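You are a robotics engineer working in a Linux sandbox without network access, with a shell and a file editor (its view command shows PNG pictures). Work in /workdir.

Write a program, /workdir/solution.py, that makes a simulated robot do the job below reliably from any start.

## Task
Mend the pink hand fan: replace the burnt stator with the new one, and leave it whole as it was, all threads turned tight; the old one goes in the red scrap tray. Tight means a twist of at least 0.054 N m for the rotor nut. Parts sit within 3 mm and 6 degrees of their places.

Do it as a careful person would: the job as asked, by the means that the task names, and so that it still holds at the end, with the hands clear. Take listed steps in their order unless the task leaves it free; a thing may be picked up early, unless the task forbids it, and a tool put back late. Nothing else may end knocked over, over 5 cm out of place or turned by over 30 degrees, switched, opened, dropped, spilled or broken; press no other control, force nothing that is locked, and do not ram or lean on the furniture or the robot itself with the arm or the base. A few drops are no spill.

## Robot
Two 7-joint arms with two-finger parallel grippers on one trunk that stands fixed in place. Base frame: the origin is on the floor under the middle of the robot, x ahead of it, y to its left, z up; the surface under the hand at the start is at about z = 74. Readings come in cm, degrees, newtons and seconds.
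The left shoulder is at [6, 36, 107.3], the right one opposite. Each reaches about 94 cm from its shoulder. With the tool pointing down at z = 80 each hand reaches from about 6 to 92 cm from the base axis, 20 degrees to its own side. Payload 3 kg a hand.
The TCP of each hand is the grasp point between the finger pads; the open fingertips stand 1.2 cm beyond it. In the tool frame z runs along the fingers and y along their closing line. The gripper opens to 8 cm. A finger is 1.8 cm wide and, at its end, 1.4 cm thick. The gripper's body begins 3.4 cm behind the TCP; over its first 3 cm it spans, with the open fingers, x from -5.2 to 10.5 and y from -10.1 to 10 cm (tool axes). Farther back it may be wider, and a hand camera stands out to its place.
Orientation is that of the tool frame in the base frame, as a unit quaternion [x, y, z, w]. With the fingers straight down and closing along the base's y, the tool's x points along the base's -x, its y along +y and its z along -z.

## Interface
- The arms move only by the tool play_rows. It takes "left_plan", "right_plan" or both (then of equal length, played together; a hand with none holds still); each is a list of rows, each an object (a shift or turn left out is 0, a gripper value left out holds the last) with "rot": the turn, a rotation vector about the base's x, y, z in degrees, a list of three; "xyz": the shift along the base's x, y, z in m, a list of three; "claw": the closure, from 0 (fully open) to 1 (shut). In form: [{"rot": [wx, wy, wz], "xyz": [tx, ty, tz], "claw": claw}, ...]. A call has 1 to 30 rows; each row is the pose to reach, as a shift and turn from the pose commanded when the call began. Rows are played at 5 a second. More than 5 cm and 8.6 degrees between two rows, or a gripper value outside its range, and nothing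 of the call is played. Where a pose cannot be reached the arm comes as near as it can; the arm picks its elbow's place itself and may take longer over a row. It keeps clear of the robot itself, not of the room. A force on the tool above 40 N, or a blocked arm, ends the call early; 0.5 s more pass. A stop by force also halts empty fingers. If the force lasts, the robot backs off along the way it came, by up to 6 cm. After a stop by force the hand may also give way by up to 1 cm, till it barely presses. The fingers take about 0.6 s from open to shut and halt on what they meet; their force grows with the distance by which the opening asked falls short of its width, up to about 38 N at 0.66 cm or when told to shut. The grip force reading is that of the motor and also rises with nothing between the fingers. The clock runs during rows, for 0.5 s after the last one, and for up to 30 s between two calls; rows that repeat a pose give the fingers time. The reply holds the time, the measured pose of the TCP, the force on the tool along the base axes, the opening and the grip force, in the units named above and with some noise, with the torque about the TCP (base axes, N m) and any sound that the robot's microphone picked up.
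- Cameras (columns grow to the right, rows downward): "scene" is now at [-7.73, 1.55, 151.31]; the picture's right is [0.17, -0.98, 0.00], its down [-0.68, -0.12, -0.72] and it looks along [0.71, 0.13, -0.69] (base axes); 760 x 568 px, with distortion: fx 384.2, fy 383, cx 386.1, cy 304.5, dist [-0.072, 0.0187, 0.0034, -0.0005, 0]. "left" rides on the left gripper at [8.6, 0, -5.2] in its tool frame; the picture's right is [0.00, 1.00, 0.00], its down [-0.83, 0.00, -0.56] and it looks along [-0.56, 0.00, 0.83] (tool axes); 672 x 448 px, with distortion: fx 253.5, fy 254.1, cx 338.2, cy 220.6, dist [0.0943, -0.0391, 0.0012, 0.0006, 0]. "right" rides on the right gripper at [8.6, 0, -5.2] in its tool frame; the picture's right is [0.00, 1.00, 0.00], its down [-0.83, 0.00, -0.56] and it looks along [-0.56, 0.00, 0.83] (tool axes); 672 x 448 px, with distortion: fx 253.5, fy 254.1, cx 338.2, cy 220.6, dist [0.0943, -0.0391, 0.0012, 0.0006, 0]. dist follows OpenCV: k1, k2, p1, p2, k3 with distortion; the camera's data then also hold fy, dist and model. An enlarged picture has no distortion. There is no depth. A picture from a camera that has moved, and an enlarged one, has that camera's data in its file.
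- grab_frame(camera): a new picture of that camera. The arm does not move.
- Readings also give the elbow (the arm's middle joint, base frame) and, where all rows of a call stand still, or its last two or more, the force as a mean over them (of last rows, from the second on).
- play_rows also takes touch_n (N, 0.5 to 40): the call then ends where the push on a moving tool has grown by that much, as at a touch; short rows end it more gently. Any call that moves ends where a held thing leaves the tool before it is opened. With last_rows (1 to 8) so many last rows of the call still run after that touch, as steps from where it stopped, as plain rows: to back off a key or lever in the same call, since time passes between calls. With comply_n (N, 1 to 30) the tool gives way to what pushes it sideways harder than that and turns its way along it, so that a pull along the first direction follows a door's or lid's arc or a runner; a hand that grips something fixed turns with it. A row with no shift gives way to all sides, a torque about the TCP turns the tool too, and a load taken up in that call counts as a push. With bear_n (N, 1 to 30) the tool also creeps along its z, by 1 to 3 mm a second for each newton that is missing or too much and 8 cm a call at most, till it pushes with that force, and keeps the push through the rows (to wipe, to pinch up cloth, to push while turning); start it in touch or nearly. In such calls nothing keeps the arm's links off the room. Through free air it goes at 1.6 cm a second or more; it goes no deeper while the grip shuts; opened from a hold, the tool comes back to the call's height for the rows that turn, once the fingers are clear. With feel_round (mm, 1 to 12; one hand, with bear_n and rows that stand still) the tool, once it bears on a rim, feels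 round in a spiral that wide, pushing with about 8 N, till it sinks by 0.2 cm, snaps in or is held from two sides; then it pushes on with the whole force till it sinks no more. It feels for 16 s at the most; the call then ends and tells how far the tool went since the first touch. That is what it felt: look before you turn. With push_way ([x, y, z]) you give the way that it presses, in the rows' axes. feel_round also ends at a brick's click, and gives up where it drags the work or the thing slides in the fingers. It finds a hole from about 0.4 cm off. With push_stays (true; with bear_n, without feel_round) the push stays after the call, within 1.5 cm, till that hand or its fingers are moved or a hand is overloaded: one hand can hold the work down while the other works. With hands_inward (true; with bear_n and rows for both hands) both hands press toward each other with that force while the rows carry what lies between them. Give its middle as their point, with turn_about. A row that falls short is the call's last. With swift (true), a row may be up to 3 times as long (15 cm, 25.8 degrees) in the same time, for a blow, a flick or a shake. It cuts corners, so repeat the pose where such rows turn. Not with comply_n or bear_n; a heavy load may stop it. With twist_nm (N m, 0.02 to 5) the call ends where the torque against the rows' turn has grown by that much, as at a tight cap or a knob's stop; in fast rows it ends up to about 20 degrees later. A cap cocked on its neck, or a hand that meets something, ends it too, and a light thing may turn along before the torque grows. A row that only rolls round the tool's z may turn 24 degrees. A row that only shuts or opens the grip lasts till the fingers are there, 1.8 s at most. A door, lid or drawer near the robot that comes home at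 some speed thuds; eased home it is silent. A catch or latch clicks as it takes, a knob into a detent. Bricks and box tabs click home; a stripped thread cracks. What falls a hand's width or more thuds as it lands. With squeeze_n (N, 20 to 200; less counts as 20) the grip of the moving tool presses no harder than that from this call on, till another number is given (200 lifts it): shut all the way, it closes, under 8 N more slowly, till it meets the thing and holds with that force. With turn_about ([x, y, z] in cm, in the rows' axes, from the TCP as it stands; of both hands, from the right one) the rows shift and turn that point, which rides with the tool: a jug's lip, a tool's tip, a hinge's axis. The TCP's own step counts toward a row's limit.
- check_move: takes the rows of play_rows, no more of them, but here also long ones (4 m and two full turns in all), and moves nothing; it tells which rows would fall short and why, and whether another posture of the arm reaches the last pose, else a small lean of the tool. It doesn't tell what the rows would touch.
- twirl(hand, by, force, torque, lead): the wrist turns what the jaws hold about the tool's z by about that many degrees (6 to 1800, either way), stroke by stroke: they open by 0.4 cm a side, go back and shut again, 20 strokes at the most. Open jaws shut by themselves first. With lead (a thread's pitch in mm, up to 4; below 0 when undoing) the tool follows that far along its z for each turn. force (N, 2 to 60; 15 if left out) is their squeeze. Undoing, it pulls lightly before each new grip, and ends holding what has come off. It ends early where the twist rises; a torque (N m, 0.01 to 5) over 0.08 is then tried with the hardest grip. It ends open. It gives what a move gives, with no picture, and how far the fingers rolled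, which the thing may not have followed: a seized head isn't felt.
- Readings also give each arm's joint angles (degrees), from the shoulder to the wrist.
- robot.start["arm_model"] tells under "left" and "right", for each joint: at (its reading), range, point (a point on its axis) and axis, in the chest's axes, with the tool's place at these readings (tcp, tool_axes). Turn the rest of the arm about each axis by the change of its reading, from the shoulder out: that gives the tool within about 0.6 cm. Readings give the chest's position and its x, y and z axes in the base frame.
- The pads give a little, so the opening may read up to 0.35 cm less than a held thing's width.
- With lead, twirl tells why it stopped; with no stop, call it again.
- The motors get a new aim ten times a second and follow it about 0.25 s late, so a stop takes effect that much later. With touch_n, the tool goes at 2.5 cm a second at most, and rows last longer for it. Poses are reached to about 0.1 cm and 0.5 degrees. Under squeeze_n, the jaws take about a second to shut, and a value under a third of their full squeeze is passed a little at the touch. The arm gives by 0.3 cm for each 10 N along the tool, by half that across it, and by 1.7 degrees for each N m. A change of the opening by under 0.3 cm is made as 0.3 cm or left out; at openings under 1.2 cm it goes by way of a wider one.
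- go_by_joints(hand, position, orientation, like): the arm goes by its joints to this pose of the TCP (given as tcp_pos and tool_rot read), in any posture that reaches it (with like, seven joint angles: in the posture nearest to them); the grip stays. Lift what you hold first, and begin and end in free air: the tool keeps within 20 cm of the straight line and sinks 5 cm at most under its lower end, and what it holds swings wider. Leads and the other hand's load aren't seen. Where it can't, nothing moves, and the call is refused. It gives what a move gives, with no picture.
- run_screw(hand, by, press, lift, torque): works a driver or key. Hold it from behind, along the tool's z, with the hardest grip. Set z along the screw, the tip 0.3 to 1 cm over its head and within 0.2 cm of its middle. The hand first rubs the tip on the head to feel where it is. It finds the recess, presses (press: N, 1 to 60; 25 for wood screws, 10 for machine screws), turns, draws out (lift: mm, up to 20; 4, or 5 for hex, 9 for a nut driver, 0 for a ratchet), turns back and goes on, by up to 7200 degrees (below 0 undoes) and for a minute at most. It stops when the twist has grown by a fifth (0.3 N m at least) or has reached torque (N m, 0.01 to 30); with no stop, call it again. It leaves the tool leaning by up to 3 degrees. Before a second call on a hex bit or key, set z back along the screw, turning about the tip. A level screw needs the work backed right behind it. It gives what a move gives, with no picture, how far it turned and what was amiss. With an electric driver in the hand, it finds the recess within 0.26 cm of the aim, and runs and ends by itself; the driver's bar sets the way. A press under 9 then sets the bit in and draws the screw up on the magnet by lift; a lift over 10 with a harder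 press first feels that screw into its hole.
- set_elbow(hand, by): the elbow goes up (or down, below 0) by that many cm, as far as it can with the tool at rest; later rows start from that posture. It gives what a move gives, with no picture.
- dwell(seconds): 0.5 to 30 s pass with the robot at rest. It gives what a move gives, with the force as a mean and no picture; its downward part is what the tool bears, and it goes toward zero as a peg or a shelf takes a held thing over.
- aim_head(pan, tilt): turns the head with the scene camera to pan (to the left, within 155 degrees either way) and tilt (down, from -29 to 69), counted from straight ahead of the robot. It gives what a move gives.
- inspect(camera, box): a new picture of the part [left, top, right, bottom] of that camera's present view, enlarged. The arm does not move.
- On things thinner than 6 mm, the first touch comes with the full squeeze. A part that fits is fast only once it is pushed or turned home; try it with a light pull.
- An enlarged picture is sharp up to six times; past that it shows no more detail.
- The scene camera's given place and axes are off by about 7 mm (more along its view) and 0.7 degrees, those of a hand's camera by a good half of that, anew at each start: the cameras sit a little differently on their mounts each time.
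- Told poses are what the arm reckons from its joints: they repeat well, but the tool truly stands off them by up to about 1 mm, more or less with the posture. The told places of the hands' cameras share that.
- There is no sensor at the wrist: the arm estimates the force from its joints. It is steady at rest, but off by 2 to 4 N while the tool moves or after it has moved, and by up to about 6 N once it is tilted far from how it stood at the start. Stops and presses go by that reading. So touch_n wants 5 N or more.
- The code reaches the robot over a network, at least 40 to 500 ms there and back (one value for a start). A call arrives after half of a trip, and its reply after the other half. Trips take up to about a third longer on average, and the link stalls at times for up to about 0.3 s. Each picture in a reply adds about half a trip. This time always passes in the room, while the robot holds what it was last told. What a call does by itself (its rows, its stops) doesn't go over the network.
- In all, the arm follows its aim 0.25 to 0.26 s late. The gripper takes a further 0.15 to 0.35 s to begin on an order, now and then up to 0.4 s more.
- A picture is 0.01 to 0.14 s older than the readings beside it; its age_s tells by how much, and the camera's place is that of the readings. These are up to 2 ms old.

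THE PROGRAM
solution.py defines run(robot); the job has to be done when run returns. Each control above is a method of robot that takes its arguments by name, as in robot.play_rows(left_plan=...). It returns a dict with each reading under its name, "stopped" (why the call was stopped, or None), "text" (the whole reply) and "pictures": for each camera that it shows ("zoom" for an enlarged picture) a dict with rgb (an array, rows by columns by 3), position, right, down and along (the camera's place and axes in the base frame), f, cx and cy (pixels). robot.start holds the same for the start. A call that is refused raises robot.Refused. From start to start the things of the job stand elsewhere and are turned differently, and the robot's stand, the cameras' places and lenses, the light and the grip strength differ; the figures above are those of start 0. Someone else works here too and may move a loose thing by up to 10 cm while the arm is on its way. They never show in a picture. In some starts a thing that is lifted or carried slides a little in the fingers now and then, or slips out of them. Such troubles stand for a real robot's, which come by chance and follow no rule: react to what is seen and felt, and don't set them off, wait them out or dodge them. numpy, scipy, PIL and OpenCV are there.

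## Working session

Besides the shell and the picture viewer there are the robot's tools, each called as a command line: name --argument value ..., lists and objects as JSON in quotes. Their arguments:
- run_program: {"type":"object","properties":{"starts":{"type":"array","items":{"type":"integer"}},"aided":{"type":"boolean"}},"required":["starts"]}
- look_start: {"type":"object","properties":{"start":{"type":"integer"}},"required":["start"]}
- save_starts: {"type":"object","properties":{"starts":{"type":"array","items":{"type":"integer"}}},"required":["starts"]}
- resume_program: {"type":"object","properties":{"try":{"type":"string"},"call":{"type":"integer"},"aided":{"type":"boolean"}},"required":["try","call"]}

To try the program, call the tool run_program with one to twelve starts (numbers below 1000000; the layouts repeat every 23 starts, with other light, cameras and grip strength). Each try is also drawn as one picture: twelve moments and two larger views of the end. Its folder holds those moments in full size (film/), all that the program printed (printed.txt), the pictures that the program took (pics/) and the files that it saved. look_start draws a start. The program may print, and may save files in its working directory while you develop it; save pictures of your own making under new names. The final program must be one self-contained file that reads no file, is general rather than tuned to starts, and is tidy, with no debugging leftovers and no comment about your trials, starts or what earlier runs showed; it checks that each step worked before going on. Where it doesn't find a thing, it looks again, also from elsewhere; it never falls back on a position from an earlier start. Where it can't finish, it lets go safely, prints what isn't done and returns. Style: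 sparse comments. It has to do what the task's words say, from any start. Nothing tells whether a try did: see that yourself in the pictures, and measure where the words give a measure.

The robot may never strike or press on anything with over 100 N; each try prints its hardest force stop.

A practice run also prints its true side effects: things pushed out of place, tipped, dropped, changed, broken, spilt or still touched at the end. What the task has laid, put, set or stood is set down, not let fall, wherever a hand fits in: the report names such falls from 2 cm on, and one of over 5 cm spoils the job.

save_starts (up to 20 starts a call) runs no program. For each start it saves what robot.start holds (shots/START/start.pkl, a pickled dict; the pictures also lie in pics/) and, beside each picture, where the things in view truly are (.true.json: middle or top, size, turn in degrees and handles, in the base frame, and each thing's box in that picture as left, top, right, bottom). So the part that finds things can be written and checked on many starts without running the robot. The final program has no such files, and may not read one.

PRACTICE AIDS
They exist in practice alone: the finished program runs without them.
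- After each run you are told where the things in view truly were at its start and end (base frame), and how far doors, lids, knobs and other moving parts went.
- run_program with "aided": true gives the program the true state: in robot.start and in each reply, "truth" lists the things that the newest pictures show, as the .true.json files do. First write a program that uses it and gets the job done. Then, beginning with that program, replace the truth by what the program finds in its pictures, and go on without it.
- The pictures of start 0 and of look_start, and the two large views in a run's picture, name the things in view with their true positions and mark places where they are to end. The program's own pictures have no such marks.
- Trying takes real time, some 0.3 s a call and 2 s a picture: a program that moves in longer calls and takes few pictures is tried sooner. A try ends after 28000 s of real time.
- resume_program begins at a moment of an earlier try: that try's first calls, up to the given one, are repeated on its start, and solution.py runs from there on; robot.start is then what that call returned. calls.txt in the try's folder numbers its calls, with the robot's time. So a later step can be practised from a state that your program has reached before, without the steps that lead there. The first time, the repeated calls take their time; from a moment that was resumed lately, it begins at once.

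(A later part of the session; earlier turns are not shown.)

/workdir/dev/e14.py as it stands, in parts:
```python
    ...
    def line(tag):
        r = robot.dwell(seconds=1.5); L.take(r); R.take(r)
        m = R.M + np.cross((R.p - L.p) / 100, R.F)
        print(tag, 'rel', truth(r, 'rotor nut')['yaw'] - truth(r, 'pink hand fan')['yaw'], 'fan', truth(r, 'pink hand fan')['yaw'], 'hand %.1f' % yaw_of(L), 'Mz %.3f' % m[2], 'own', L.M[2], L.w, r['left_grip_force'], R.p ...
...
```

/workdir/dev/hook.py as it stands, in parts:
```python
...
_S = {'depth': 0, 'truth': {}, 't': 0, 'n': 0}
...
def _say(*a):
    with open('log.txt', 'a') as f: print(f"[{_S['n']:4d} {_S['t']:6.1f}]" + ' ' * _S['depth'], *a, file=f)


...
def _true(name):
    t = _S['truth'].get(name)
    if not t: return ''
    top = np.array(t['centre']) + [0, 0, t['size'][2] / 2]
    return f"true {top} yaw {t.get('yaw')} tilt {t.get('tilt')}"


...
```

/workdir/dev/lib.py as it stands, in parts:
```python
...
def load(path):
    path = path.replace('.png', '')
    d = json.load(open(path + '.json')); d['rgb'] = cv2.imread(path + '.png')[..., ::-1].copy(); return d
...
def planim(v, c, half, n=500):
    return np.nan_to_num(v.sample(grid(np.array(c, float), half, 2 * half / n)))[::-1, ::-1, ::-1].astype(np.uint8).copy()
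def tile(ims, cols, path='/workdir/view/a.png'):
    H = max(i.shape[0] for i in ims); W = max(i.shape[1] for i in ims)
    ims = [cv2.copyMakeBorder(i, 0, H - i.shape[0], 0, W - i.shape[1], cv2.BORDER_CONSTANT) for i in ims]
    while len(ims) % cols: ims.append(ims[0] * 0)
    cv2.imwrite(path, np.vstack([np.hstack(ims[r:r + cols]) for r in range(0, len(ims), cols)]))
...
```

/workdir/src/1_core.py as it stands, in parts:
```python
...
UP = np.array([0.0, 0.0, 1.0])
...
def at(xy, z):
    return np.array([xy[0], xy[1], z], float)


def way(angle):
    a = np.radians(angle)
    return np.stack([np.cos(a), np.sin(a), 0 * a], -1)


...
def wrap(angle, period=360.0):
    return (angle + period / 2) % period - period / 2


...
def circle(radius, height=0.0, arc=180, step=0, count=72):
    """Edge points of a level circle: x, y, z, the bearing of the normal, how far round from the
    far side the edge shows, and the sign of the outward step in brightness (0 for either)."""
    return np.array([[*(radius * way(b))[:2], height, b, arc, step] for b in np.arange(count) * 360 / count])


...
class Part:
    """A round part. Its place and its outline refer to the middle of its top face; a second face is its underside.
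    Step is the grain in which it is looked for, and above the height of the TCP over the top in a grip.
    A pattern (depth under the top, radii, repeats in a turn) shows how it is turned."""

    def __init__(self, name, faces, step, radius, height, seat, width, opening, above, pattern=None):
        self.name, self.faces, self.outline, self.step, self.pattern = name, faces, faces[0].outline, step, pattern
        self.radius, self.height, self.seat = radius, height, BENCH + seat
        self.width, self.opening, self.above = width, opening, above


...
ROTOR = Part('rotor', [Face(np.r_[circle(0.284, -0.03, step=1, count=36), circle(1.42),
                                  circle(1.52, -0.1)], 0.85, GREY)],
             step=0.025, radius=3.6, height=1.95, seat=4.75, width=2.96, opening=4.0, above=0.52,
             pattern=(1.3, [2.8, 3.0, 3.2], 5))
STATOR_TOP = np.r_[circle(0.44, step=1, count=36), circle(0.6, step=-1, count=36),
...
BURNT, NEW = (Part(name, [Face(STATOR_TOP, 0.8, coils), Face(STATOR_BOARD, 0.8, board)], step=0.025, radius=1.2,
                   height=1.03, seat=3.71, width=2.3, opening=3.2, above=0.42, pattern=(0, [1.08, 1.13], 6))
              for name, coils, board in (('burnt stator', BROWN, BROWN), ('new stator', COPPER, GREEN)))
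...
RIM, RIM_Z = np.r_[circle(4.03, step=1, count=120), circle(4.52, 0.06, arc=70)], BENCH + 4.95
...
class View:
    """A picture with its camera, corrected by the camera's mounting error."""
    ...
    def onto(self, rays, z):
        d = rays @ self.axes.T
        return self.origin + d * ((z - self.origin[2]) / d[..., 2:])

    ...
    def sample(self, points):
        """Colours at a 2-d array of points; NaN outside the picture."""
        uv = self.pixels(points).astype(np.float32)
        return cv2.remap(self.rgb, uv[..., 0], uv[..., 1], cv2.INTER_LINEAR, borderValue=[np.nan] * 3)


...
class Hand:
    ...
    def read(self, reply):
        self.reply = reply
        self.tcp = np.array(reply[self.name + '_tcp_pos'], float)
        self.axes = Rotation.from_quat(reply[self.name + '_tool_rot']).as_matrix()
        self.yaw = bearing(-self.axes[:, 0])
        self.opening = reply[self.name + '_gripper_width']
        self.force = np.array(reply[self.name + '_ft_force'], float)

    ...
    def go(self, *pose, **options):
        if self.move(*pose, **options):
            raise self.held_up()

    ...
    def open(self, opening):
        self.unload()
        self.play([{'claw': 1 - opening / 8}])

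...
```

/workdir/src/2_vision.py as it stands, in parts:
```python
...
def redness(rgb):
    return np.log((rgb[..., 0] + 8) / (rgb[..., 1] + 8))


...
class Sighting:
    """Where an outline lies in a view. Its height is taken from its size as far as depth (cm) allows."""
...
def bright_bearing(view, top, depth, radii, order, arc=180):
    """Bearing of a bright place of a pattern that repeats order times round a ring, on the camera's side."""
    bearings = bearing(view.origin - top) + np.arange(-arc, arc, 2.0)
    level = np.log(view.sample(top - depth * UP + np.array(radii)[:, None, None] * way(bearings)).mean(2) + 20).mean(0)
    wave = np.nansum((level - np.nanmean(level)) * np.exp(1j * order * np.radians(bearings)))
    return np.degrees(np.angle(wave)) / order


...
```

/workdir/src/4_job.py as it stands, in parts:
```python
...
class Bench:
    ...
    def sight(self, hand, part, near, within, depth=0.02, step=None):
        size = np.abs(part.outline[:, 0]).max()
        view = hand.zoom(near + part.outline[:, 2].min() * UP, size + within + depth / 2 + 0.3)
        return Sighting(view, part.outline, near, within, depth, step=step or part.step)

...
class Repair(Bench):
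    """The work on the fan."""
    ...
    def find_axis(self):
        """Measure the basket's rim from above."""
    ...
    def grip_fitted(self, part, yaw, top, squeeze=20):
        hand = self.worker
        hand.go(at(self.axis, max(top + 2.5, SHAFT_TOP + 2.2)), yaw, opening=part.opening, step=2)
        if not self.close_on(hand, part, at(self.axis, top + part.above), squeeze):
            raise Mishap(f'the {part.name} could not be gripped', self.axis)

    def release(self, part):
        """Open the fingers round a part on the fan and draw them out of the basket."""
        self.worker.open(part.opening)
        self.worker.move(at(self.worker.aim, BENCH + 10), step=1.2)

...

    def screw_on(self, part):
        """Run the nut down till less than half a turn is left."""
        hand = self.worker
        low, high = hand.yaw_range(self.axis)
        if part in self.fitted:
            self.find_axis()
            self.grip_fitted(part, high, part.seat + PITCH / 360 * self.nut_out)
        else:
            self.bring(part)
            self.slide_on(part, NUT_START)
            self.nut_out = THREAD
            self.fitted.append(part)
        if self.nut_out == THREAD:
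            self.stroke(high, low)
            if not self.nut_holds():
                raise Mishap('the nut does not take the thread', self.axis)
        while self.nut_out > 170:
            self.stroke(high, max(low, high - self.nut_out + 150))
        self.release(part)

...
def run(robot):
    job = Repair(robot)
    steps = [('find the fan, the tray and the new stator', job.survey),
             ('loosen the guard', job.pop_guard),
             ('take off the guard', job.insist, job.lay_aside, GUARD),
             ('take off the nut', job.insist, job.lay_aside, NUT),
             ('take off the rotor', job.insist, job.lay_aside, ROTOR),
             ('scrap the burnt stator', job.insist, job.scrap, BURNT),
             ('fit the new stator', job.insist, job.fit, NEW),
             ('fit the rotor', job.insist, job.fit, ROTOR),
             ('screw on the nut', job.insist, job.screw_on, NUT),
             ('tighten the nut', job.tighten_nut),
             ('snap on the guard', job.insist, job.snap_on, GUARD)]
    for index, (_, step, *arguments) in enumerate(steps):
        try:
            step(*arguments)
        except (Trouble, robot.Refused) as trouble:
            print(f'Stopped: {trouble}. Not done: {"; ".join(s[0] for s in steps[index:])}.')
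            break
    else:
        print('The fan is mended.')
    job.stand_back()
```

```bash
cd /workdir; ls runs/054_start175/pics | head -20; ls runs/054_start175/pics | wc -l; tail -60 runs/054_start175/calls.txt | cut -c1-160
```

```text
000_left.json
000_left.png
000_right.json
000_right.png
000_scene.json
000_scene.png
007_zoom.json
007_zoom.png
009_zoom.json
009_zoom.png
012_zoom.json
012_zoom.png
015_zoom.json
015_zoom.png
017_zoom.json
017_zoom.png
020_zoom.json
020_zoom.png
022_right.json
022_right.png
120
293 638.3 s inspect
294 639.8 s play_rows
295 642.2 s play_rows
296 644.0 s play_rows
297 646.4 s play_rows
298 647.7 s play_rows
299 648.3 s inspect
300 649.8 s play_rows
301 652.2 s play_rows
302 653.7 s play_rows
303 656.3 s play_rows
304 657.5 s play_rows
305 658.0 s inspect
306 659.3 s play_rows
307 660.9 s play_rows
308 662.5 s play_rows
309 663.8 s play_rows
310 665.7 s play_rows
311 671.1 s play_rows
312 675.7 s play_rows
313 677.3 s play_rows
314 678.3 s play_rows
315 678.8 s inspect
316 685.7 s play_rows
317 686.7 s play_rows
318 687.2 s inspect
319 689.1 s play_rows
320 692.5 s play_rows
321 693.0 s inspect
322 694.8 s play_rows
323 698.0 s play_rows
324 699.8 s play_rows
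325 701.6 s play_rows
326 702.2 s inspect
327 707.0 s play_rows
328 707.7 s inspect
329 709.4 s play_rows
330 713.3 s play_rows
331 714.6 s play_rows
332 716.0 s play_rows
333 717.4 s play_rows
334 718.4 s play_rows
335 718.9 s inspect
336 721.1 s play_rows
337 723.5 s play_rows
338 724.6 s play_rows
339 725.8 s play_rows
340 727.0 s play_rows
341 728.1 s play_rows
342 729.3 s play_rows
343 730.5 s play_rows
344 731.7 s play_rows
345 732.8 s play_rows
346 734.0 s play_rows
347 735.3 s play_rows
348 737.1 s play_rows
349 738.6 s play_rows
350 739.6 s play_rows
351 740.2 s inspect
352 745.6 s play_rows
```

```bash
cd /workdir; cat runs/055_start188/pics/007_zoom.json; ls dev; cat dev/hook.py | head -120
```

```text
all.sh
bad.sh
base.py
build.sh
cases.py
e1.py
e10.py
e11.py
e12.py
e13.py
e14.py
e15.py
e16.py
e17.py
e18.py
e2.py
e3.py
e4.py
e5.py
e6.py
e7.py
e8.py
e9.py
err0.npy
err13.npy
err17.npy
err19.npy
err3.npy
geo.py
hook.py
k1.py
kin.py
last.sh
lg.sh
lib.py
loc.py
loc2.py
loc3.py
lump.py
mk.sh
mont.py
pp.py
src_v1
src_v2
src_v3a
src_v3b
sub.py
sum.sh
t1.py
t10.py
t11.py
t12.py
t13.py
t14.py
t2.py
t20.py
t21.py
t22.py
t23.py
t3.py
t4.py
t5.py
t6.py
t7.py
t8.py
t9.py
vt.py
x1.py
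x2.py
x3.py
x4.py
x5.py
x6.py
x7.py
xbad.py
xdata.py
xdrop.py
xlift.py


# ---- development hook ----
import functools, traceback
np.set_printoptions(precision=2, suppress=True, linewidth=200)
_S = {'depth': 0, 'truth': {}, 't': 0, 'n': 0}
_NAMES = {'guard': 'front guard', 'nut': 'rotor nut', 'rotor': 'white rotor', 'burnt stator': 'burnt stator', 'new stator': 'new stator'}


def _say(*a):
    with open('log.txt', 'a') as f: print(f"[{_S['n']:4d} {_S['t']:6.1f}]" + ' ' * _S['depth'], *a, file=f)


def _fmt(a):
    if isinstance(a, (Part, Hand)): return a.name
    if isinstance(a, (float, np.floating)): return f'{a:.2f}'
    if isinstance(a, Sighting): return f'<{a.centre} share {a.share:.2f} score {a.score:.2f}>'
    if isinstance(a, View): return 'view'
    if isinstance(a, (list, tuple)): return '(' + ', '.join(_fmt(x) for x in a) + ')'
    return str(a)


def _true(name):
    t = _S['truth'].get(name)
    if not t: return ''
    top = np.array(t['centre']) + [0, 0, t['size'][2] / 2]
    return f"true {top} yaw {t.get('yaw')} tilt {t.get('tilt')}"


class _Robot:
    def __init__(self, r):
        self._r, self.start, self.Refused = r, r.start, r.Refused
        self.resumed = "arm_model" not in r.start
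        for t in r.start.get('truth', []): _S['truth'][t['name']] = t

    def __getattr__(self, k):
        f = getattr(self._r, k)
        def call(**kw):
            out = f(**kw)
            _S['n'] += 1; _S['t'] = out.get('time', _S['t'])
            for t in out.get('truth', []): _S['truth'][t['name']] = t
            heard = [l for l in out['text'].split('\n') if 'heard' in l]
            why = (out.get('stopped') or '').split('; the commanded')[0].replace('the force on the tool changed by as much as was asked', 'touch')
            if why or heard:
                h = 'left' if 'left_plan' in kw or kw.get('hand') == 'left' else 'right'
                _say('  !', why[:140], heard or '', out.get(h + '_tcp_pos'), out.get(h + '_ft_force'))
            return out
        return call


import pickle, os
_SAVED = {}


class _P(pickle.Pickler):
    def persistent_id(self, o):
        if isinstance(o, Part): return ('part', o.name)
        if isinstance(o, _Robot): return ('robot',)
        if isinstance(o, type) and globals().get(o.__name__) is o: return ('cls', o.__name__)
        if o is NO_ERROR: return ('noerr',)
        if isinstance(o, View):
            if id(o) not in _SAVED:
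                _SAVED[id(o)] = (f'view{len(_SAVED)}.pkl', o)
                pickle.dump((o.picture, o.origin, o.axes), open(_SAVED[id(o)][0], 'wb'))
            return ('view', _SAVED[id(o)][0])


def _load(robot, folder, n):
    class U(pickle.Unpickler):
        def persistent_load(self, k):
            if k[0] == 'part': return {p.name: p for p in (GUARD, NUT, ROTOR, BURNT, NEW)}[k[1]]
            if k[0] == 'robot': return robot
            if k[0] == 'cls': return globals()[k[1]]
            if k[0] == 'noerr': return NO_ERROR
            pic, origin, axes = pickle.load(open(f'/workdir/runs/{folder}/{k[1]}', 'rb'))
            v = View(pic); v.origin, v.axes = origin, axes
            return v
    _S['n'] = n
    job = U(open(f'/workdir/runs/{folder}/state{n}.pkl', 'rb')).load()
    job.__dict__.setdefault('twists', defaultdict(float))
    for h in job.hands: h.__dict__.setdefault('hang', 0); h.twists = job.twists; h.yaw = h.angles[0]
    return job


def _dump(job):
    for h in job.hands: h.reply = {k: v for k, v in h.reply.items() if k not in ('pictures', 'truth')}
    if not os.path.exists(f"state{_S['n']}.pkl"): _P(open(f"state{_S['n']}.pkl", 'wb')).dump(job)


def _wrap(cls, name, enter=True):
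    f = getattr(cls, name)
    @functools.wraps(f)
    def g(self, *a, **k):
        if enter: _say(name, *[_fmt(x) for x in a]); _dump(self)
        _S['depth'] += 1
        try:
            out = f(self, *a, **k)
        except Exception as e:
            if not getattr(e, 'told', 0): _say('raised', type(e).__name__, e); e.told = 1
            raise
        finally:
            _S['depth'] -= 1
        extra = ''
        if name == 'sight': extra = a[1].name + ' ' + _true(_NAMES[a[1].name])
        if name == 'find_axis': extra = f'{self.axis} ' + _true('pink hand fan')
        if name == 'survey': extra = f'{self.worker.name} axis {self.axis} head {self.heading:.1f} err {self.worker.error} tray {self.tray} fixed {[(b.centre[:2], round(b.heading), round(b.width, 1)) for b in self.fixed]}'
        if name == 'in_hand': extra = f'held {self.worker.held}'
        if name == 'slide_on': extra = f'tcp {self.worker.tcp} f {self.worker.force}'
        if name in ('examine', 'identify'): extra = _true(_NAMES[a[0].name])
        if name == 'grip': extra = f'{self.opening} tcp {self.tcp}'
        if out is not None or extra: _say('=', name, _fmt(out) if out is not None else '', extra)
        return out
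    setattr(cls, name, g)


for _c in (Bench, Repair):
    for _n in [n for n in vars(_c) if not n.startswith('_') and n not in ('blocks', 'fixture', 'travel', 'free_spots', 'stroke', 'rest', 'looks_around', 'use', 'hover', 'release', 'lift', 'insist', 'put_down', 'close_on', 'grip_fitted') and callable(getattr(_c, n))]:
        _wrap(_c, _n, enter=_n not in ('sight', 'find_axis', 'in_hand', 'seated', 'nut_holds', 'plan_scrap', 'scrapped'))
_si = Sighting.__init__
cat: runs/055_start188/pics/007_zoom.json: No such file or directory
```

```bash
cd /workdir; cat > dev/sheet.py <<'EOF'
import sys, glob, cv2, numpy as np
d=sys.argv[1]; lo,hi=int(sys.argv[2]),int(sys.argv[3])
fs=[f for f in sorted(glob.glob(d+'/pics/*.png')) if lo<=int(f.split('/')[-1][:3])<=hi]
ims=[]
for f in fs:
    im=cv2.resize(cv2.imread(f),(240,160),interpolation=cv2.INTER_AREA)
    cv2.putText(im,f.split('/')[-1][:3],(3,14),0,0.5,(0,255,255),1); ims.append(im)
while len(ims)%7: ims.append(ims[0]*0)
cv2.imwrite('view/sheet.png',np.vstack([np.hstack(ims[i:i+7]) for i in range(0,len(ims),7)]))
print(len(fs))
EOF
python dev/sheet.py runs/055_start188 140 310
```

```text
25
```

View /workdir/view/sheet.png

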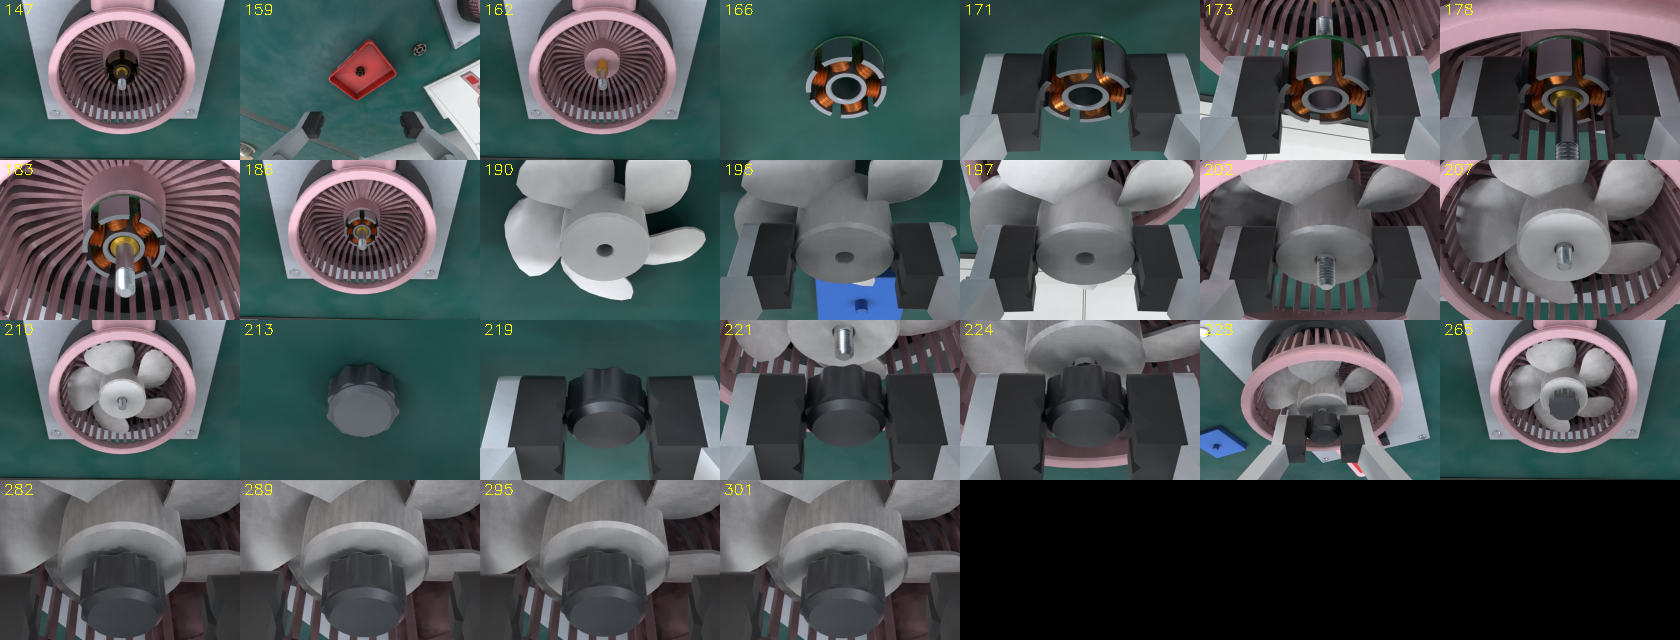

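```bash
cd /workdir; ls runs/055_start188/pics | grep png | tr '\n' ' '; echo; cat runs/055_start188/pics/210_zoom.json; echo; sed -n 195,260p runs/055_start188/calls.txt | tr '\n' ';'; cat dev/lib.py | head -40
```

```text
000_left.png 000_right.png 000_scene.png 006_zoom.png 009_zoom.png 012_zoom.png 014_zoom.png 017_zoom.png 019_zoom.png 021_left.png 024_left.png 027_zoom.png 031_zoom.png 064_zoom.png 078_zoom.png 125_zoom.png 134_zoom.png 147_zoom.png 159_left.png 162_zoom.png 166_zoom.png 171_zoom.png 173_zoom.png 178_zoom.png 183_zoom.png 186_zoom.png 190_zoom.png 195_zoom.png 197_zoom.png 202_zoom.png 207_zoom.png 210_zoom.png 213_zoom.png 219_zoom.png 221_zoom.png 224_zoom.png 228_zoom.png 265_zoom.png 282_zoom.png 289_zoom.png 295_zoom.png 301_zoom.png 312_zoom.png 316_zoom.png 320_zoom.png 325_zoom.png 327_zoom.png 334_zoom.png 351_zoom.png 
{"position": [60.3, 5.72, 92.14], "right": [-0.0045, 1.0, 0.0049], "down": [0.8274, 0.0011, 0.5615], "along": [0.5615, 0.0066, -0.8274], "f": 672.2, "cx": 338.1, "cy": 232.1, "age_s": 0.044}
195 389.5 s play_rows;196 392.7 s play_rows;197 394.1 s play_rows;198 397.5 s play_rows;199 399.1 s play_rows;200 402.3 s play_rows;201 403.5 s play_rows;202 406.8 s play_rows;203 408.2 s play_rows;204 411.5 s play_rows;205 412.7 s play_rows;206 415.9 s play_rows;207 417.3 s play_rows;208 420.5 s play_rows;209 421.7 s play_rows;210 425.0 s play_rows;211 426.4 s play_rows;212 429.6 s play_rows;213 430.6 s play_rows;214 433.8 s play_rows;215 435.4 s play_rows;216 438.6 s play_rows;217 439.8 s play_rows;218 443.2 s play_rows;219 444.8 s play_rows;220 447.4 s play_rows;221 448.4 s play_rows;222 449.6 s play_rows;223 455.4 s play_rows;224 456.6 s play_rows;225 457.0 s inspect;226 461.1 s play_rows;227 464.7 s play_rows;228 468.7 s play_rows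;229 473.1 s play_rows;230 474.9 s play_rows;231 476.3 s play_rows;232 479.0 s play_rows;233 481.6 s play_rows;234 483.0 s play_rows;235 484.6 s play_rows;236 485.4 s play_rows;237 486.3 s play_rows;238 488.1 s play_rows;239 490.3 s play_rows;240 491.9 s play_rows;241 492.3 s inspect;242 494.1 s play_rows;243 496.3 s play_rows;244 497.9 s play_rows;245 500.1 s play_rows;246 501.3 s play_rows;247 501.7 s inspect;248 503.3 s play_rows;249 505.5 s play_rows;250 507.3 s play_rows;251 509.5 s play_rows;252 511.5 s play_rows;253 511.9 s inspect;254 513.5 s play_rows;255 515.8 s play_rows;256 517.4 s play_rows;257 519.8 s play_rows;258 521.5 s play_rows;259 521.9 s inspect;260 523.6 s play_rows;import sys, json, glob, time
for _f in sorted(glob.glob('/workdir/src/*.py')): exec(compile(open(_f).read(), _f, 'exec'))
np.set_printoptions(precision=3, suppress=True, linewidth=200)
def load(path):
    path = path.replace('.png', '')
    d = json.load(open(path + '.json')); d['rgb'] = cv2.imread(path + '.png')[..., ::-1].copy(); return d
def true0(s):
    return {t['name']: t for f in glob.glob(f'/workdir/shots/{s % 23}/pics/*.true.json') for t in json.load(open(f))['things']}
def overlay(v, items, pts=(), k=2):
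    im = cv2.resize(v.picture['rgb'][..., ::-1], None, fx=k, fy=k, interpolation=cv2.INTER_CUBIC)
    for c, r in items:
        for p in v.pixels(c + r * way(np.arange(0, 360, 7.5))): cv2.circle(im, tuple(np.round((p + 0.5) * k - 0.5).astype(int).tolist()), 1, (0, 255, 0), -1)
    for q in pts:
        for p in v.pixels(q): cv2.circle(im, tuple(np.round((p + 0.5) * k - 0.5).astype(int).tolist()), 1, (255, 0, 0), -1)
    return im
def planim(v, c, half, n=500):
    return np.nan_to_num(v.sample(grid(np.array(c, float), half, 2 * half / n)))[::-1, ::-1, ::-1].astype(np.uint8).copy()
def tile(ims, cols, path='/workdir/view/a.png'):
    H = max(i.shape[0] for i in ims); W = max(i.shape[1] for i in ims)
    ims = [cv2.copyMakeBorder(i, 0, H - i.shape[0], 0, W - i.shape[1], cv2.BORDER_CONSTANT) for i in ims]
    while len(ims) % cols: ims.append(ims[0] * 0)
    cv2.imwrite(path, np.vstack([np.hstack(ims[r:r + cols]) for r in range(0, len(ims), cols)]))
import pickle, re, os
def state(folder, n=None):
    if n is None: n = max(int(f.split('state')[-1][:-4]) for f in glob.glob(f'/workdir/runs/{folder}/state*.pkl'))
    class U(pickle.Unpickler):
        def persistent_load(self, k):
            if k[0] == 'part': return {p.name: p for p in (GUARD, NUT, ROTOR, BURNT, NEW)}[k[1]]
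            if k[0] == 'robot': return None
            if k[0] == 'cls': return globals()[k[1]]
            if k[0] == 'noerr': return NO_ERROR
            pic, origin, axes = pickle.load(open(f'/workdir/runs/{folder}/{k[1]}', 'rb'))
            v = View(pic); v.origin, v.axes = origin, axes
            return v
    return U(open(f'/workdir/runs/{folder}/state{n}.pkl', 'rb')).load()
def pic(folder, n, error=NO_ERROR):
    return View(load(glob.glob(f'/workdir/runs/{folder}/pics/{n:03d}_*.png')[0]), error)
def tcp_of(view, hand):
    axes = view.told @ hand.mount[1].T
    return np.array(view.picture['position']) - axes @ hand.mount[0], axes
```

```bash
cd /workdir; cat > dev/t30.py <<'EOF'
exec(open('/workdir/dev/lib.py').read())
for d in sorted(glob.glob('/workdir/runs/05[45]_start*')):
    out=[]
    for f in sorted(glob.glob(d+'/pics/*_zoom.json')):
        j=json.load(open(f))
        if not(91.8<j['position'][2]<92.6 and 640<j['f']<720): continue
        v=View(load(f[:-5]))
        ray=np.array([[ (336-j['cx'])/j['f'], (224-j['cy'])/j['f'],1.0]])
        near=v.onto(ray,RIM_Z)[0]
        s=Sighting(v,RIM,near,0.9,0.5,step=0.05)
        if s.share<0.3: continue
        top=s.centre+(ROTOR.seat-RIM_Z)*UP
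        b=bright_bearing(v,top,*ROTOR.pattern)
        ring=v.sample(top-1.3*UP+np.array([2.8,3.0])[:,None,None]*way(np.arange(0,360,5.)))
        white=(np.abs(redness(ring))<0.08).mean()
        if white>0.35: out.append((f.split('/')[-1][:3],round(float(b),1)))
    print(d[-3:], [(n,round(float(wrap(b-out[0][1],72)),1)) for n,b in out])
EOF
python dev/t30.py
```

```text
168 [('079', 0.0), ('134', 0.1), ('211', 0.4), ('266', 0.3), ('317', 0.4)]
169 [('078', 0.0), ('134', 0.0), ('210', -6.8), ('265', -6.8), ('323', -6.5)]
170 [('079', 0.0), ('135', 0.3), ('211', -0.1), ('266', 2.3), ('324', 1.9)]
171 [('079', 0.0), ('135', -5.0), ('211', -5.2)]
172 [('080', 0.0), ('136', 0.1), ('213', 0.1), ('274', 0.7), ('332', 0.1)]
173 [('077', 0.0), ('133', 0.3), ('210', 0.9), ('265', 5.7), ('316', 5.7)]
174 [('078', 0.0), ('134', 0.9), ('217', 0.0), ('278', -0.6), ('329', -0.4)]
175 [('080', 0.0), ('136', 0.3), ('255', 0.5), ('310', 0.5), ('366', -0.4)]
176 [('077', 0.0), ('134', 0.0), ('210', 1.0), ('265', 1.0), ('323', -0.1)]
177 [('081', 0.0), ('137', 0.1), ('216', 1.0), ('270', 1.1), ('328', -0.1)]
178 [('077', 0.0), ('134', 0.4), ('239', 0.3), ('297', -0.5), ('341', -0.6)]
179 []
180 [('078', 0.0), ('134', 0.3), ('211', 0.9), ('265', 1.1), ('323', 0.2)]
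181 [('078', 0.0), ('134', 0.2), ('240', 0.8), ('294', 0.4), ('345', 0.1)]
182 []
183 [('078', 0.0), ('134', 0.1), ('210', 1.0), ('265', -0.1), ('323', 0.0)]
184 [('080', 0.0), ('136', 0.4), ('213', 8.1), ('267', 8.2), ('344', 7.8)]
185 []
186 []
187 []
188 [('078', 0.0), ('134', 0.1), ('210', -12.8), ('265', -13.7), ('316', -14.2)]
189 [('109', 0.0), ('162', 0.2), ('237', -6.7), ('291', -5.6), ('348', -5.1)]
190 [('080', 0.0), ('136', 0.4), ('212', 5.4), ('267', 5.6), ('325', 5.3)]
191 [('079', 0.0), ('135', -0.1), ('212', -0.1), ('267', -0.9), ('312', -1.2)]
```

```bash
cd /workdir; cat > dev/t31.py <<'EOF'
exec(open('/workdir/dev/lib.py').read())
ims=[]
for d,n in (('055_start188',210),('055_start184',213),('055_start190',212),('055_start183',210)):
    fs=[f for f in sorted(glob.glob(f'/workdir/runs/{d}/pics/*_zoom.png')) if int(f.split('/')[-1][:3])<=n][-6:]
    for f in fs[1:]:
        im=cv2.resize(cv2.imread(f),(336,224),interpolation=cv2.INTER_AREA)
        cv2.putText(im,d[-3:]+' '+f.split('/')[-1][:3],(3,14),0,0.5,(0,255,255),1); ims.append(im)
tile(ims,5)
EOF
python dev/t31.py
```

```text
(no output)
```

View /workdir/view/a.png

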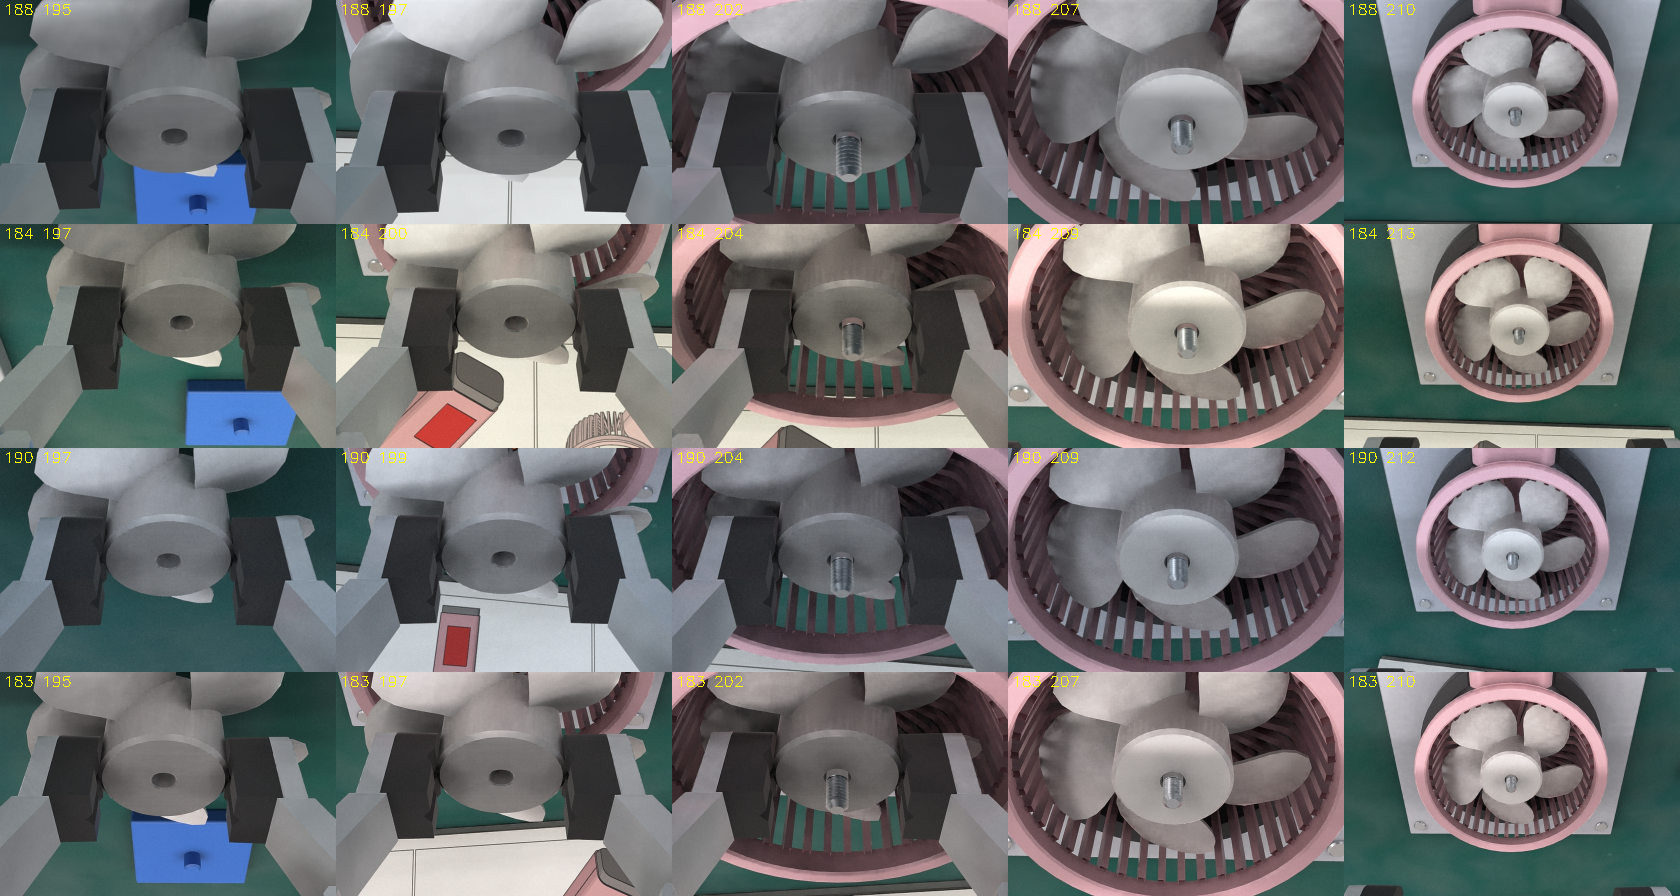

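```bash
cd /workdir; cat > dev/t32.py <<'EOF'
exec(open('/workdir/dev/lib.py').read())
truth={168:(None,-91),169:(None,-96),170:(None,-89),171:(None,-91),172:(None,-90),173:(None,-84),174:(-149,-90),175:(None,-90),176:(None,-90),177:(None,-91),178:(-33,-91),179:(None,-90),180:(None,-90),181:(-151,-90),182:(150,-88),183:(None,-90),184:(None,-82),185:(None,-91),186:(-149,-85),187:(-150,-90),188:(91,-104),189:(None,-96),190:(29,-85),191:(None,-90)}
def centre(v,j,z): return v.onto(np.array([[(336-j['cx'])/j['f'],(224-j['cy'])/j['f'],1.0]]),z)[0]
for d in sorted(glob.glob('/workdir/runs/05[45]_start*')):
    out=[]; rims=[]
    for f in sorted(glob.glob(d+'/pics/*_zoom.json')):
        j=json.load(open(f)); n=f.split('/')[-1][:3]
        if 91.8<j['position'][2]<92.6 and 640<j['f']<720 and len(rims)<1:
            v=View(load(f[:-5])); s=Sighting(v,RIM,centre(v,j,RIM_Z),0.9,0.5,step=0.05)
            if s.share>0.3: rims.append(bright_bearing(v,s.centre+(ROTOR.seat-RIM_Z)*UP,*ROTOR.pattern))
        if not 88.9<j['position'][2]<89.6: continue
        v=View(load(f[:-5]))
        for part in (NEW,ROTOR):
            c=centre(v,j,part.seat)
            s=Sighting(v,part.outline,c,0.6,0.6,step=part.step)
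            if s.share>0.45 and abs(s.centre[2]-part.seat)<0.5:
                b=bright_bearing(v,s.centre,*part.pattern)
                out.append((n,part.name[:3],round(float(wrap(b-(30 if part is NEW else rims[0]),360/part.pattern[2])),1)))
    t=truth[int(d[-3:])]
    print(d[-3:],round(rims[0],1),out,'true',None if t[0] is None else wrap(t[0]+90,60),t[1]+90)
EOF
python dev/t32.py
```

```text
168 -0.6 [('184', 'new', 1.5), ('208', 'rot', 2.7)] true None -1
169 -0.9 [('183', 'new', -0.0), ('207', 'rot', -4.6)] true None -6
170 -0.9 [('184', 'new', -1.1), ('208', 'rot', 2.0), ('319', 'rot', 3.2)] true None 1
171 2.4 [] true None -1
172 -0.7 [('186', 'new', -0.4), ('210', 'rot', 2.5)] true None 0
173 -0.9 [('183', 'new', -1.2), ('207', 'rot', 3.1)] true None 6
174 -2.9 [] true 1.0 0
175 -0.8 [('227', 'new', -2.1)] true None 0
176 -0.6 [('183', 'new', 0.1), ('207', 'rot', 3.4)] true None 0
177 -1.0 [('189', 'new', 2.3), ('213', 'rot', 2.7)] true None -1
178 -0.8 [] true -3.0 -1
179 -1.1 [('196', 'new', 0.7), ('220', 'rot', 2.3)] true None 0
180 -1.5 [('184', 'new', -1.0), ('208', 'rot', 3.4)] true None 0
181 -0.9 [] true -1.0 0
182 -3.3 [('183', 'new', 0.4), ('207', 'rot', 2.6)] true 0.0 2
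183 -1.0 [('183', 'new', -1.3), ('207', 'rot', 2.9)] true None 0
184 -0.8 [] true None 8
185 -1.1 [('183', 'new', -0.2), ('207', 'rot', 3.7)] true None -1
186 -0.9 [('228', 'new', -6.6), ('252', 'rot', 2.7)] true 1.0 5
187 -1.2 [('213', 'new', -1.9), ('237', 'rot', 3.3)] true 0.0 0
188 -1.2 [] true 1.0 -14
189 -0.8 [('211', 'new', 1.0), ('234', 'rot', -4.5)] true None -6
190 -0.3 [('185', 'new', 0.3), ('209', 'rot', 7.5)] true -1.0 5
191 0.1 [('185', 'new', -0.8), ('209', 'rot', 2.0)] true None 0
```

```bash
cd /workdir; cat > dev/t33.py <<'EOF'
exec(open('/workdir/dev/lib.py').read())
truth={174:-149,178:-33,181:-151,182:150,186:-149,187:-150,188:91,190:29}
def centre(v,j,z): return v.onto(np.array([[(336-j['cx'])/j['f'],(224-j['cy'])/j['f'],1.0]]),z)[0]
for d in sorted(glob.glob('/workdir/runs/05[45]_start*')):
    out=[]
    for f in sorted(glob.glob(d+'/pics/*_zoom.json')):
        j=json.load(open(f)); n=f.split('/')[-1][:3]
        if 91.6<j['position'][2]<92.8 and 600<j['f']<760:
            v=View(load(f[:-5])); s=Sighting(v,RIM,centre(v,j,RIM_Z),0.9,0.9,step=0.05)
            if s.share<0.3: continue
            top=s.centre+(NEW.seat-RIM_Z)*UP
            ring=v.sample(top+np.array([0.8])[:,None,None]*way(np.arange(0,360,5.)))
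            if (redness(ring)>0.5).mean()>0.2:
                out.append((n,round(float(wrap(bright_bearing(v,top,*NEW.pattern)-30,60)),1)))
    t=truth.get(int(d[-3:]))
    print(d[-3:],out,'true',None if t is None else wrap(t+90,60))
EOF
python dev/t33.py
```

```text
168 [('187', 3.4)] true None
169 [('186', 1.5)] true None
170 [('187', -0.4)] true None
171 [('187', 2.1)] true None
172 [('189', -0.1)] true None
173 [('186', -0.3)] true None
174 [('193', 0.7)] true 1.0
175 [('230', -0.4)] true None
176 [('186', 3.3)] true None
177 [('192', 1.3)] true None
178 [('215', 1.9)] true -3.0
179 [('199', 1.7)] true None
180 [('187', 0.7)] true None
181 [('216', 8.1)] true -1.0
182 [('187', -0.0)] true 0.0
183 [('186', -0.7)] true None
184 [('189', -0.1)] true None
185 [('186', -1.1)] true None
186 [('231', -6.3)] true 1.0
187 [('216', 0.1)] true 0.0
188 [('186', 1.0)] true 1.0
189 [('214', 0.4)] true None
190 [('188', 1.8)] true -1.0
191 [('188', 0.6)] true None
```

```bash
cd /workdir; cat > dev/t34.py <<'EOF'
exec(open('/workdir/dev/lib.py').read())
def centre(v,j,z): return v.onto(np.array([[(336-j['cx'])/j['f'],(224-j['cy'])/j['f'],1.0]]),z)[0]
ims=[]
for d,n in (('055_start181',216),('055_start186',231),('055_start187',216),('054_start178',215),('054_start168',187)):
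    row=[]
    for k in (n,n-3):
        f=glob.glob(f'/workdir/runs/{d}/pics/{k:03d}_zoom.json') or glob.glob(f'/workdir/runs/{d}/pics/{k-1:03d}_zoom.json')
        j=json.load(open(f[0])); v=View(load(f[0][:-5]))
        if k==n:
            s=Sighting(v,RIM,centre(v,j,RIM_Z),0.9,0.9,step=0.05); top=s.centre+(NEW.seat-RIM_Z)*UP
        else:
            s=Sighting(v,NEW.outline,centre(v,j,NEW.seat),1.2,1.2,step=NEW.step); top=s.centre
        b=wrap(bright_bearing(v,top,*NEW.pattern)-30,60)
        im=planim(v,top,1.6,330); cv2.circle(im,(165,165),int(1.1/1.6*165),(0,255,0),1)
        cv2.line(im,(165,0),(165,330),(255,255,0),1)
        cv2.putText(im,f'{d[-3:]} {k} {b:.1f}',(3,14),0,0.5,(0,255,255),1); row.append(im)
    ims.append(np.vstack(row))
tile(ims,5)
EOF
python dev/t34.py
```

```text
(no output)
```

View /workdir/view/a.png

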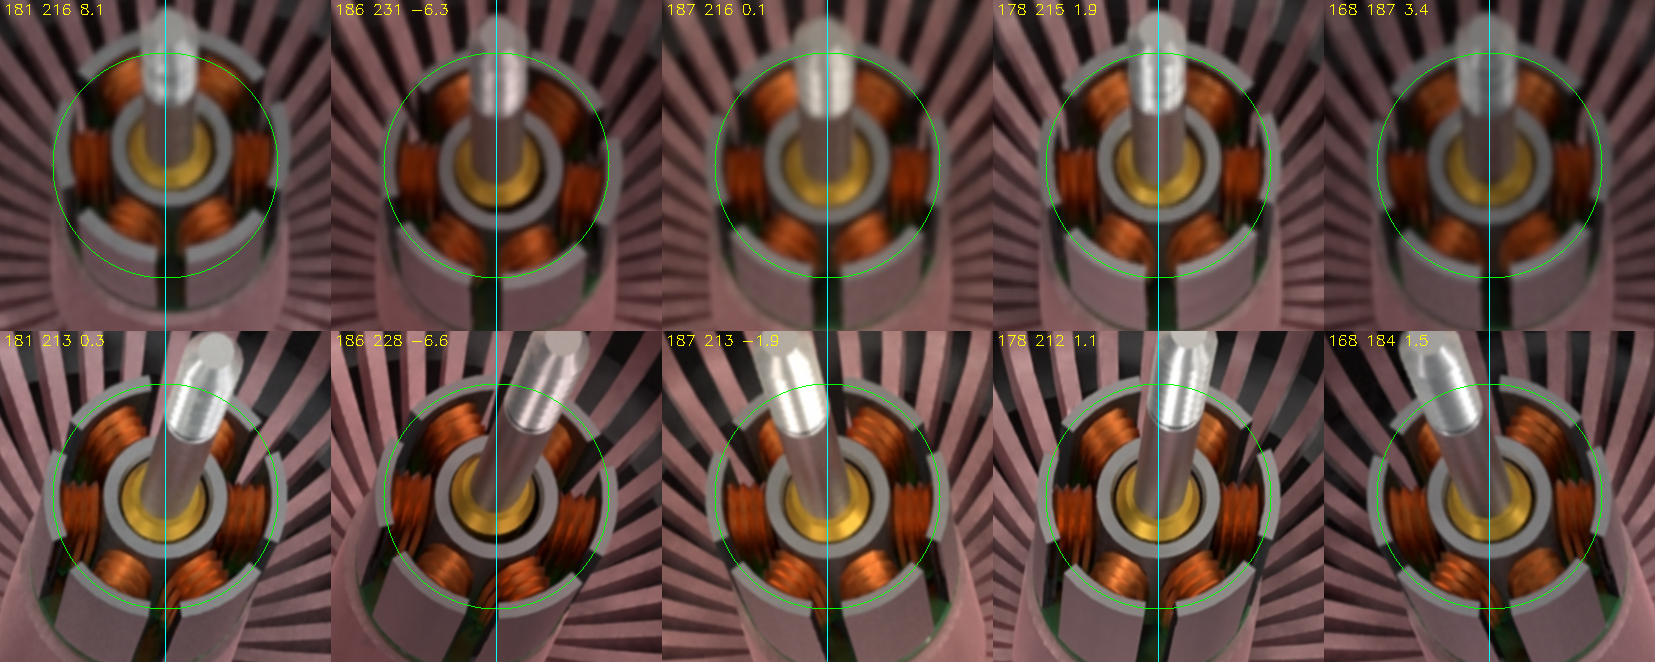

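```bash
cd /workdir; cp -r src dev/src_v3c; cp solution.py dev/solution_v3c.py; cat dev/sub.py; python - <<'EOF'
import re
p='/workdir/src/4_job.py'; s=open(p).read()
def sub(a,b):
    global s
    assert s.count(a)==1,(a,s.count(a)); s=s.replace(a,b)
sub('''*ROTOR.pattern)
                return
''','''*ROTOR.pattern)
                return seen
''')
sub('''    def screw_on(self, part):
''','''    def true_up(self, part):
        """Turn a part that sits loose on the shaft back to how it belongs."""
        hand = self.worker
        for _ in range(3):
            seen = self.find_axis()
            if part is NEW:
                seen = self.sight(hand, part, at(self.axis, part.seat), 0.3)
            turned = bright_bearing(seen.view, at(seen.centre, part.seat), *part.pattern) - self.marks[part]
            turned = wrap(turned, 360 / part.pattern[2])
            if abs(turned) < 3:
                return
            with suppress(Mishap):
                self.grip_fitted(part, self.heading, part.seat)
                hand.go(yaw=self.heading - turned)
            self.release(part)

    def screw_on(self, part):
''')
sub('''             ('fit the rotor', job.insist, job.fit, ROTOR),
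''','''             ('true up the new stator', job.true_up, NEW),
             ('fit the rotor', job.insist, job.fit, ROTOR),
''')
sub('''             ('tighten the nut', job.tighten_nut),
''','''             ('true up the rotor', job.true_up, ROTOR),
             ('tighten the nut', job.tighten_nut),
''')
open(p,'w').write(s)
p='/workdir/src/1_core.py'; s=open(p).read()
sub('''height=1.03, seat=3.71, width=2.3, opening=3.2, above=0.42, pattern=(0, [1.08, 1.13], 6))''',
    '''height=1.03, seat=3.71, width=2.3, opening=3.2, above=0.42, pattern=(0, [1.08, 1.13], 6, 150))''')
sub('''A pattern (depth under the top, radii, repeats in a turn) shows how it is turned."""''',
    '''A pattern (depth under the top, radii, repeats in a turn, arc in view) shows how it is turned."""''')
sub('''pattern=(1.3, [2.8, 3.0, 3.2], 5))''','''pattern=(1.3, [2.8, 3.0, 3.2], 5, 180))''')
open(p,'w').write(s)
EOF
sed -n 120,200p dev/hook.py
cat > dev/xturn.py <<'EOF'

_bb = bright_bearing
def bright_bearing(view, top, depth, radii, order, arc=180):
    out = _bb(view, top, depth, radii, order, arc)
    if order != 9: _say('   bearing', order, round(float(out), 1), _true('new stator' if order == 6 else 'white rotor'))
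    return out

_bring = Repair.bring
def _bring2(self, part, period=360):
    _bring(self, part, period)
    if part in (NEW, ROTOR):
        self.worker.go(yaw=self.worker.angles[0] + np.random.default_rng(int(_S['t'] * 10)).choice([-1, 1]) * 11)
Repair.bring = _bring2
EOF
dev/build.sh dev/xturn.py; awk 'length>120' src/*.py
```

```text
def sub(f, a, b):
    f = '/workdir/' + f
    s = open(f).read(); assert s.count(a) == 1, (f, a, s.count(a)); open(f, 'w').write(s.replace(a, b))
def between(f, a, b, new):
    f = '/workdir/' + f
    s = open(f).read(); i = s.index(a); j = s.index(b, i); open(f, 'w').write(s[:i] + new + s[j:])


def _sinit(self, view, outline, *a, **k):
    _si(self, view, outline, *a, **k)
    if outline is RIM: _say('rim', _fmt(self))
Sighting.__init__ = _sinit
_fp, _pr = find_pose, plan_righting


def find_pose(views, part, middles, step):
    out = _fp(views, part, middles, step)
    _say('pose', f'{out[0]:.2f}', out[1], f'tilt {tilt(out[2]):.0f} to {bearing(out[2]):.0f}')
    pickle.dump(dict(part=part.name, views=[(v.picture, v.origin, v.axes) for v in views], middles=middles, step=step, truth=_S['truth'].get(_NAMES[part.name])), open(f"pose{_S['n']}.pkl", 'wb'))
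    return out


def plan_righting(*a):
    out = _pr(*a); _say('righting', a[0].name, _fmt(out)); return out
_run = run


def run(robot):
    try:
        globals().get('experiment', _run)(_Robot(robot))
    except Exception as e:
        _say(traceback.format_exc())
        print('EXC', type(e).__name__, e, [f.name for f in traceback.extract_tb(e.__traceback__) if f.name not in ('g', 'run')])
    T = _S['truth']
    if 'pink hand fan' in T:
        f = T['pink hand fan']; ax = np.array(f['centre']) + 4.15 * way(f['yaw'] + 90)
        _say('FINAL', ' | '.join(f"{k[:9]} {np.round(np.array(T[k]['centre']) - at(ax, 0), 1)} {T[k]['yaw'] - f['yaw']:.0f} t{T[k]['tilt']}" for k in _NAMES.values() if k in T))
    _say('END')
```

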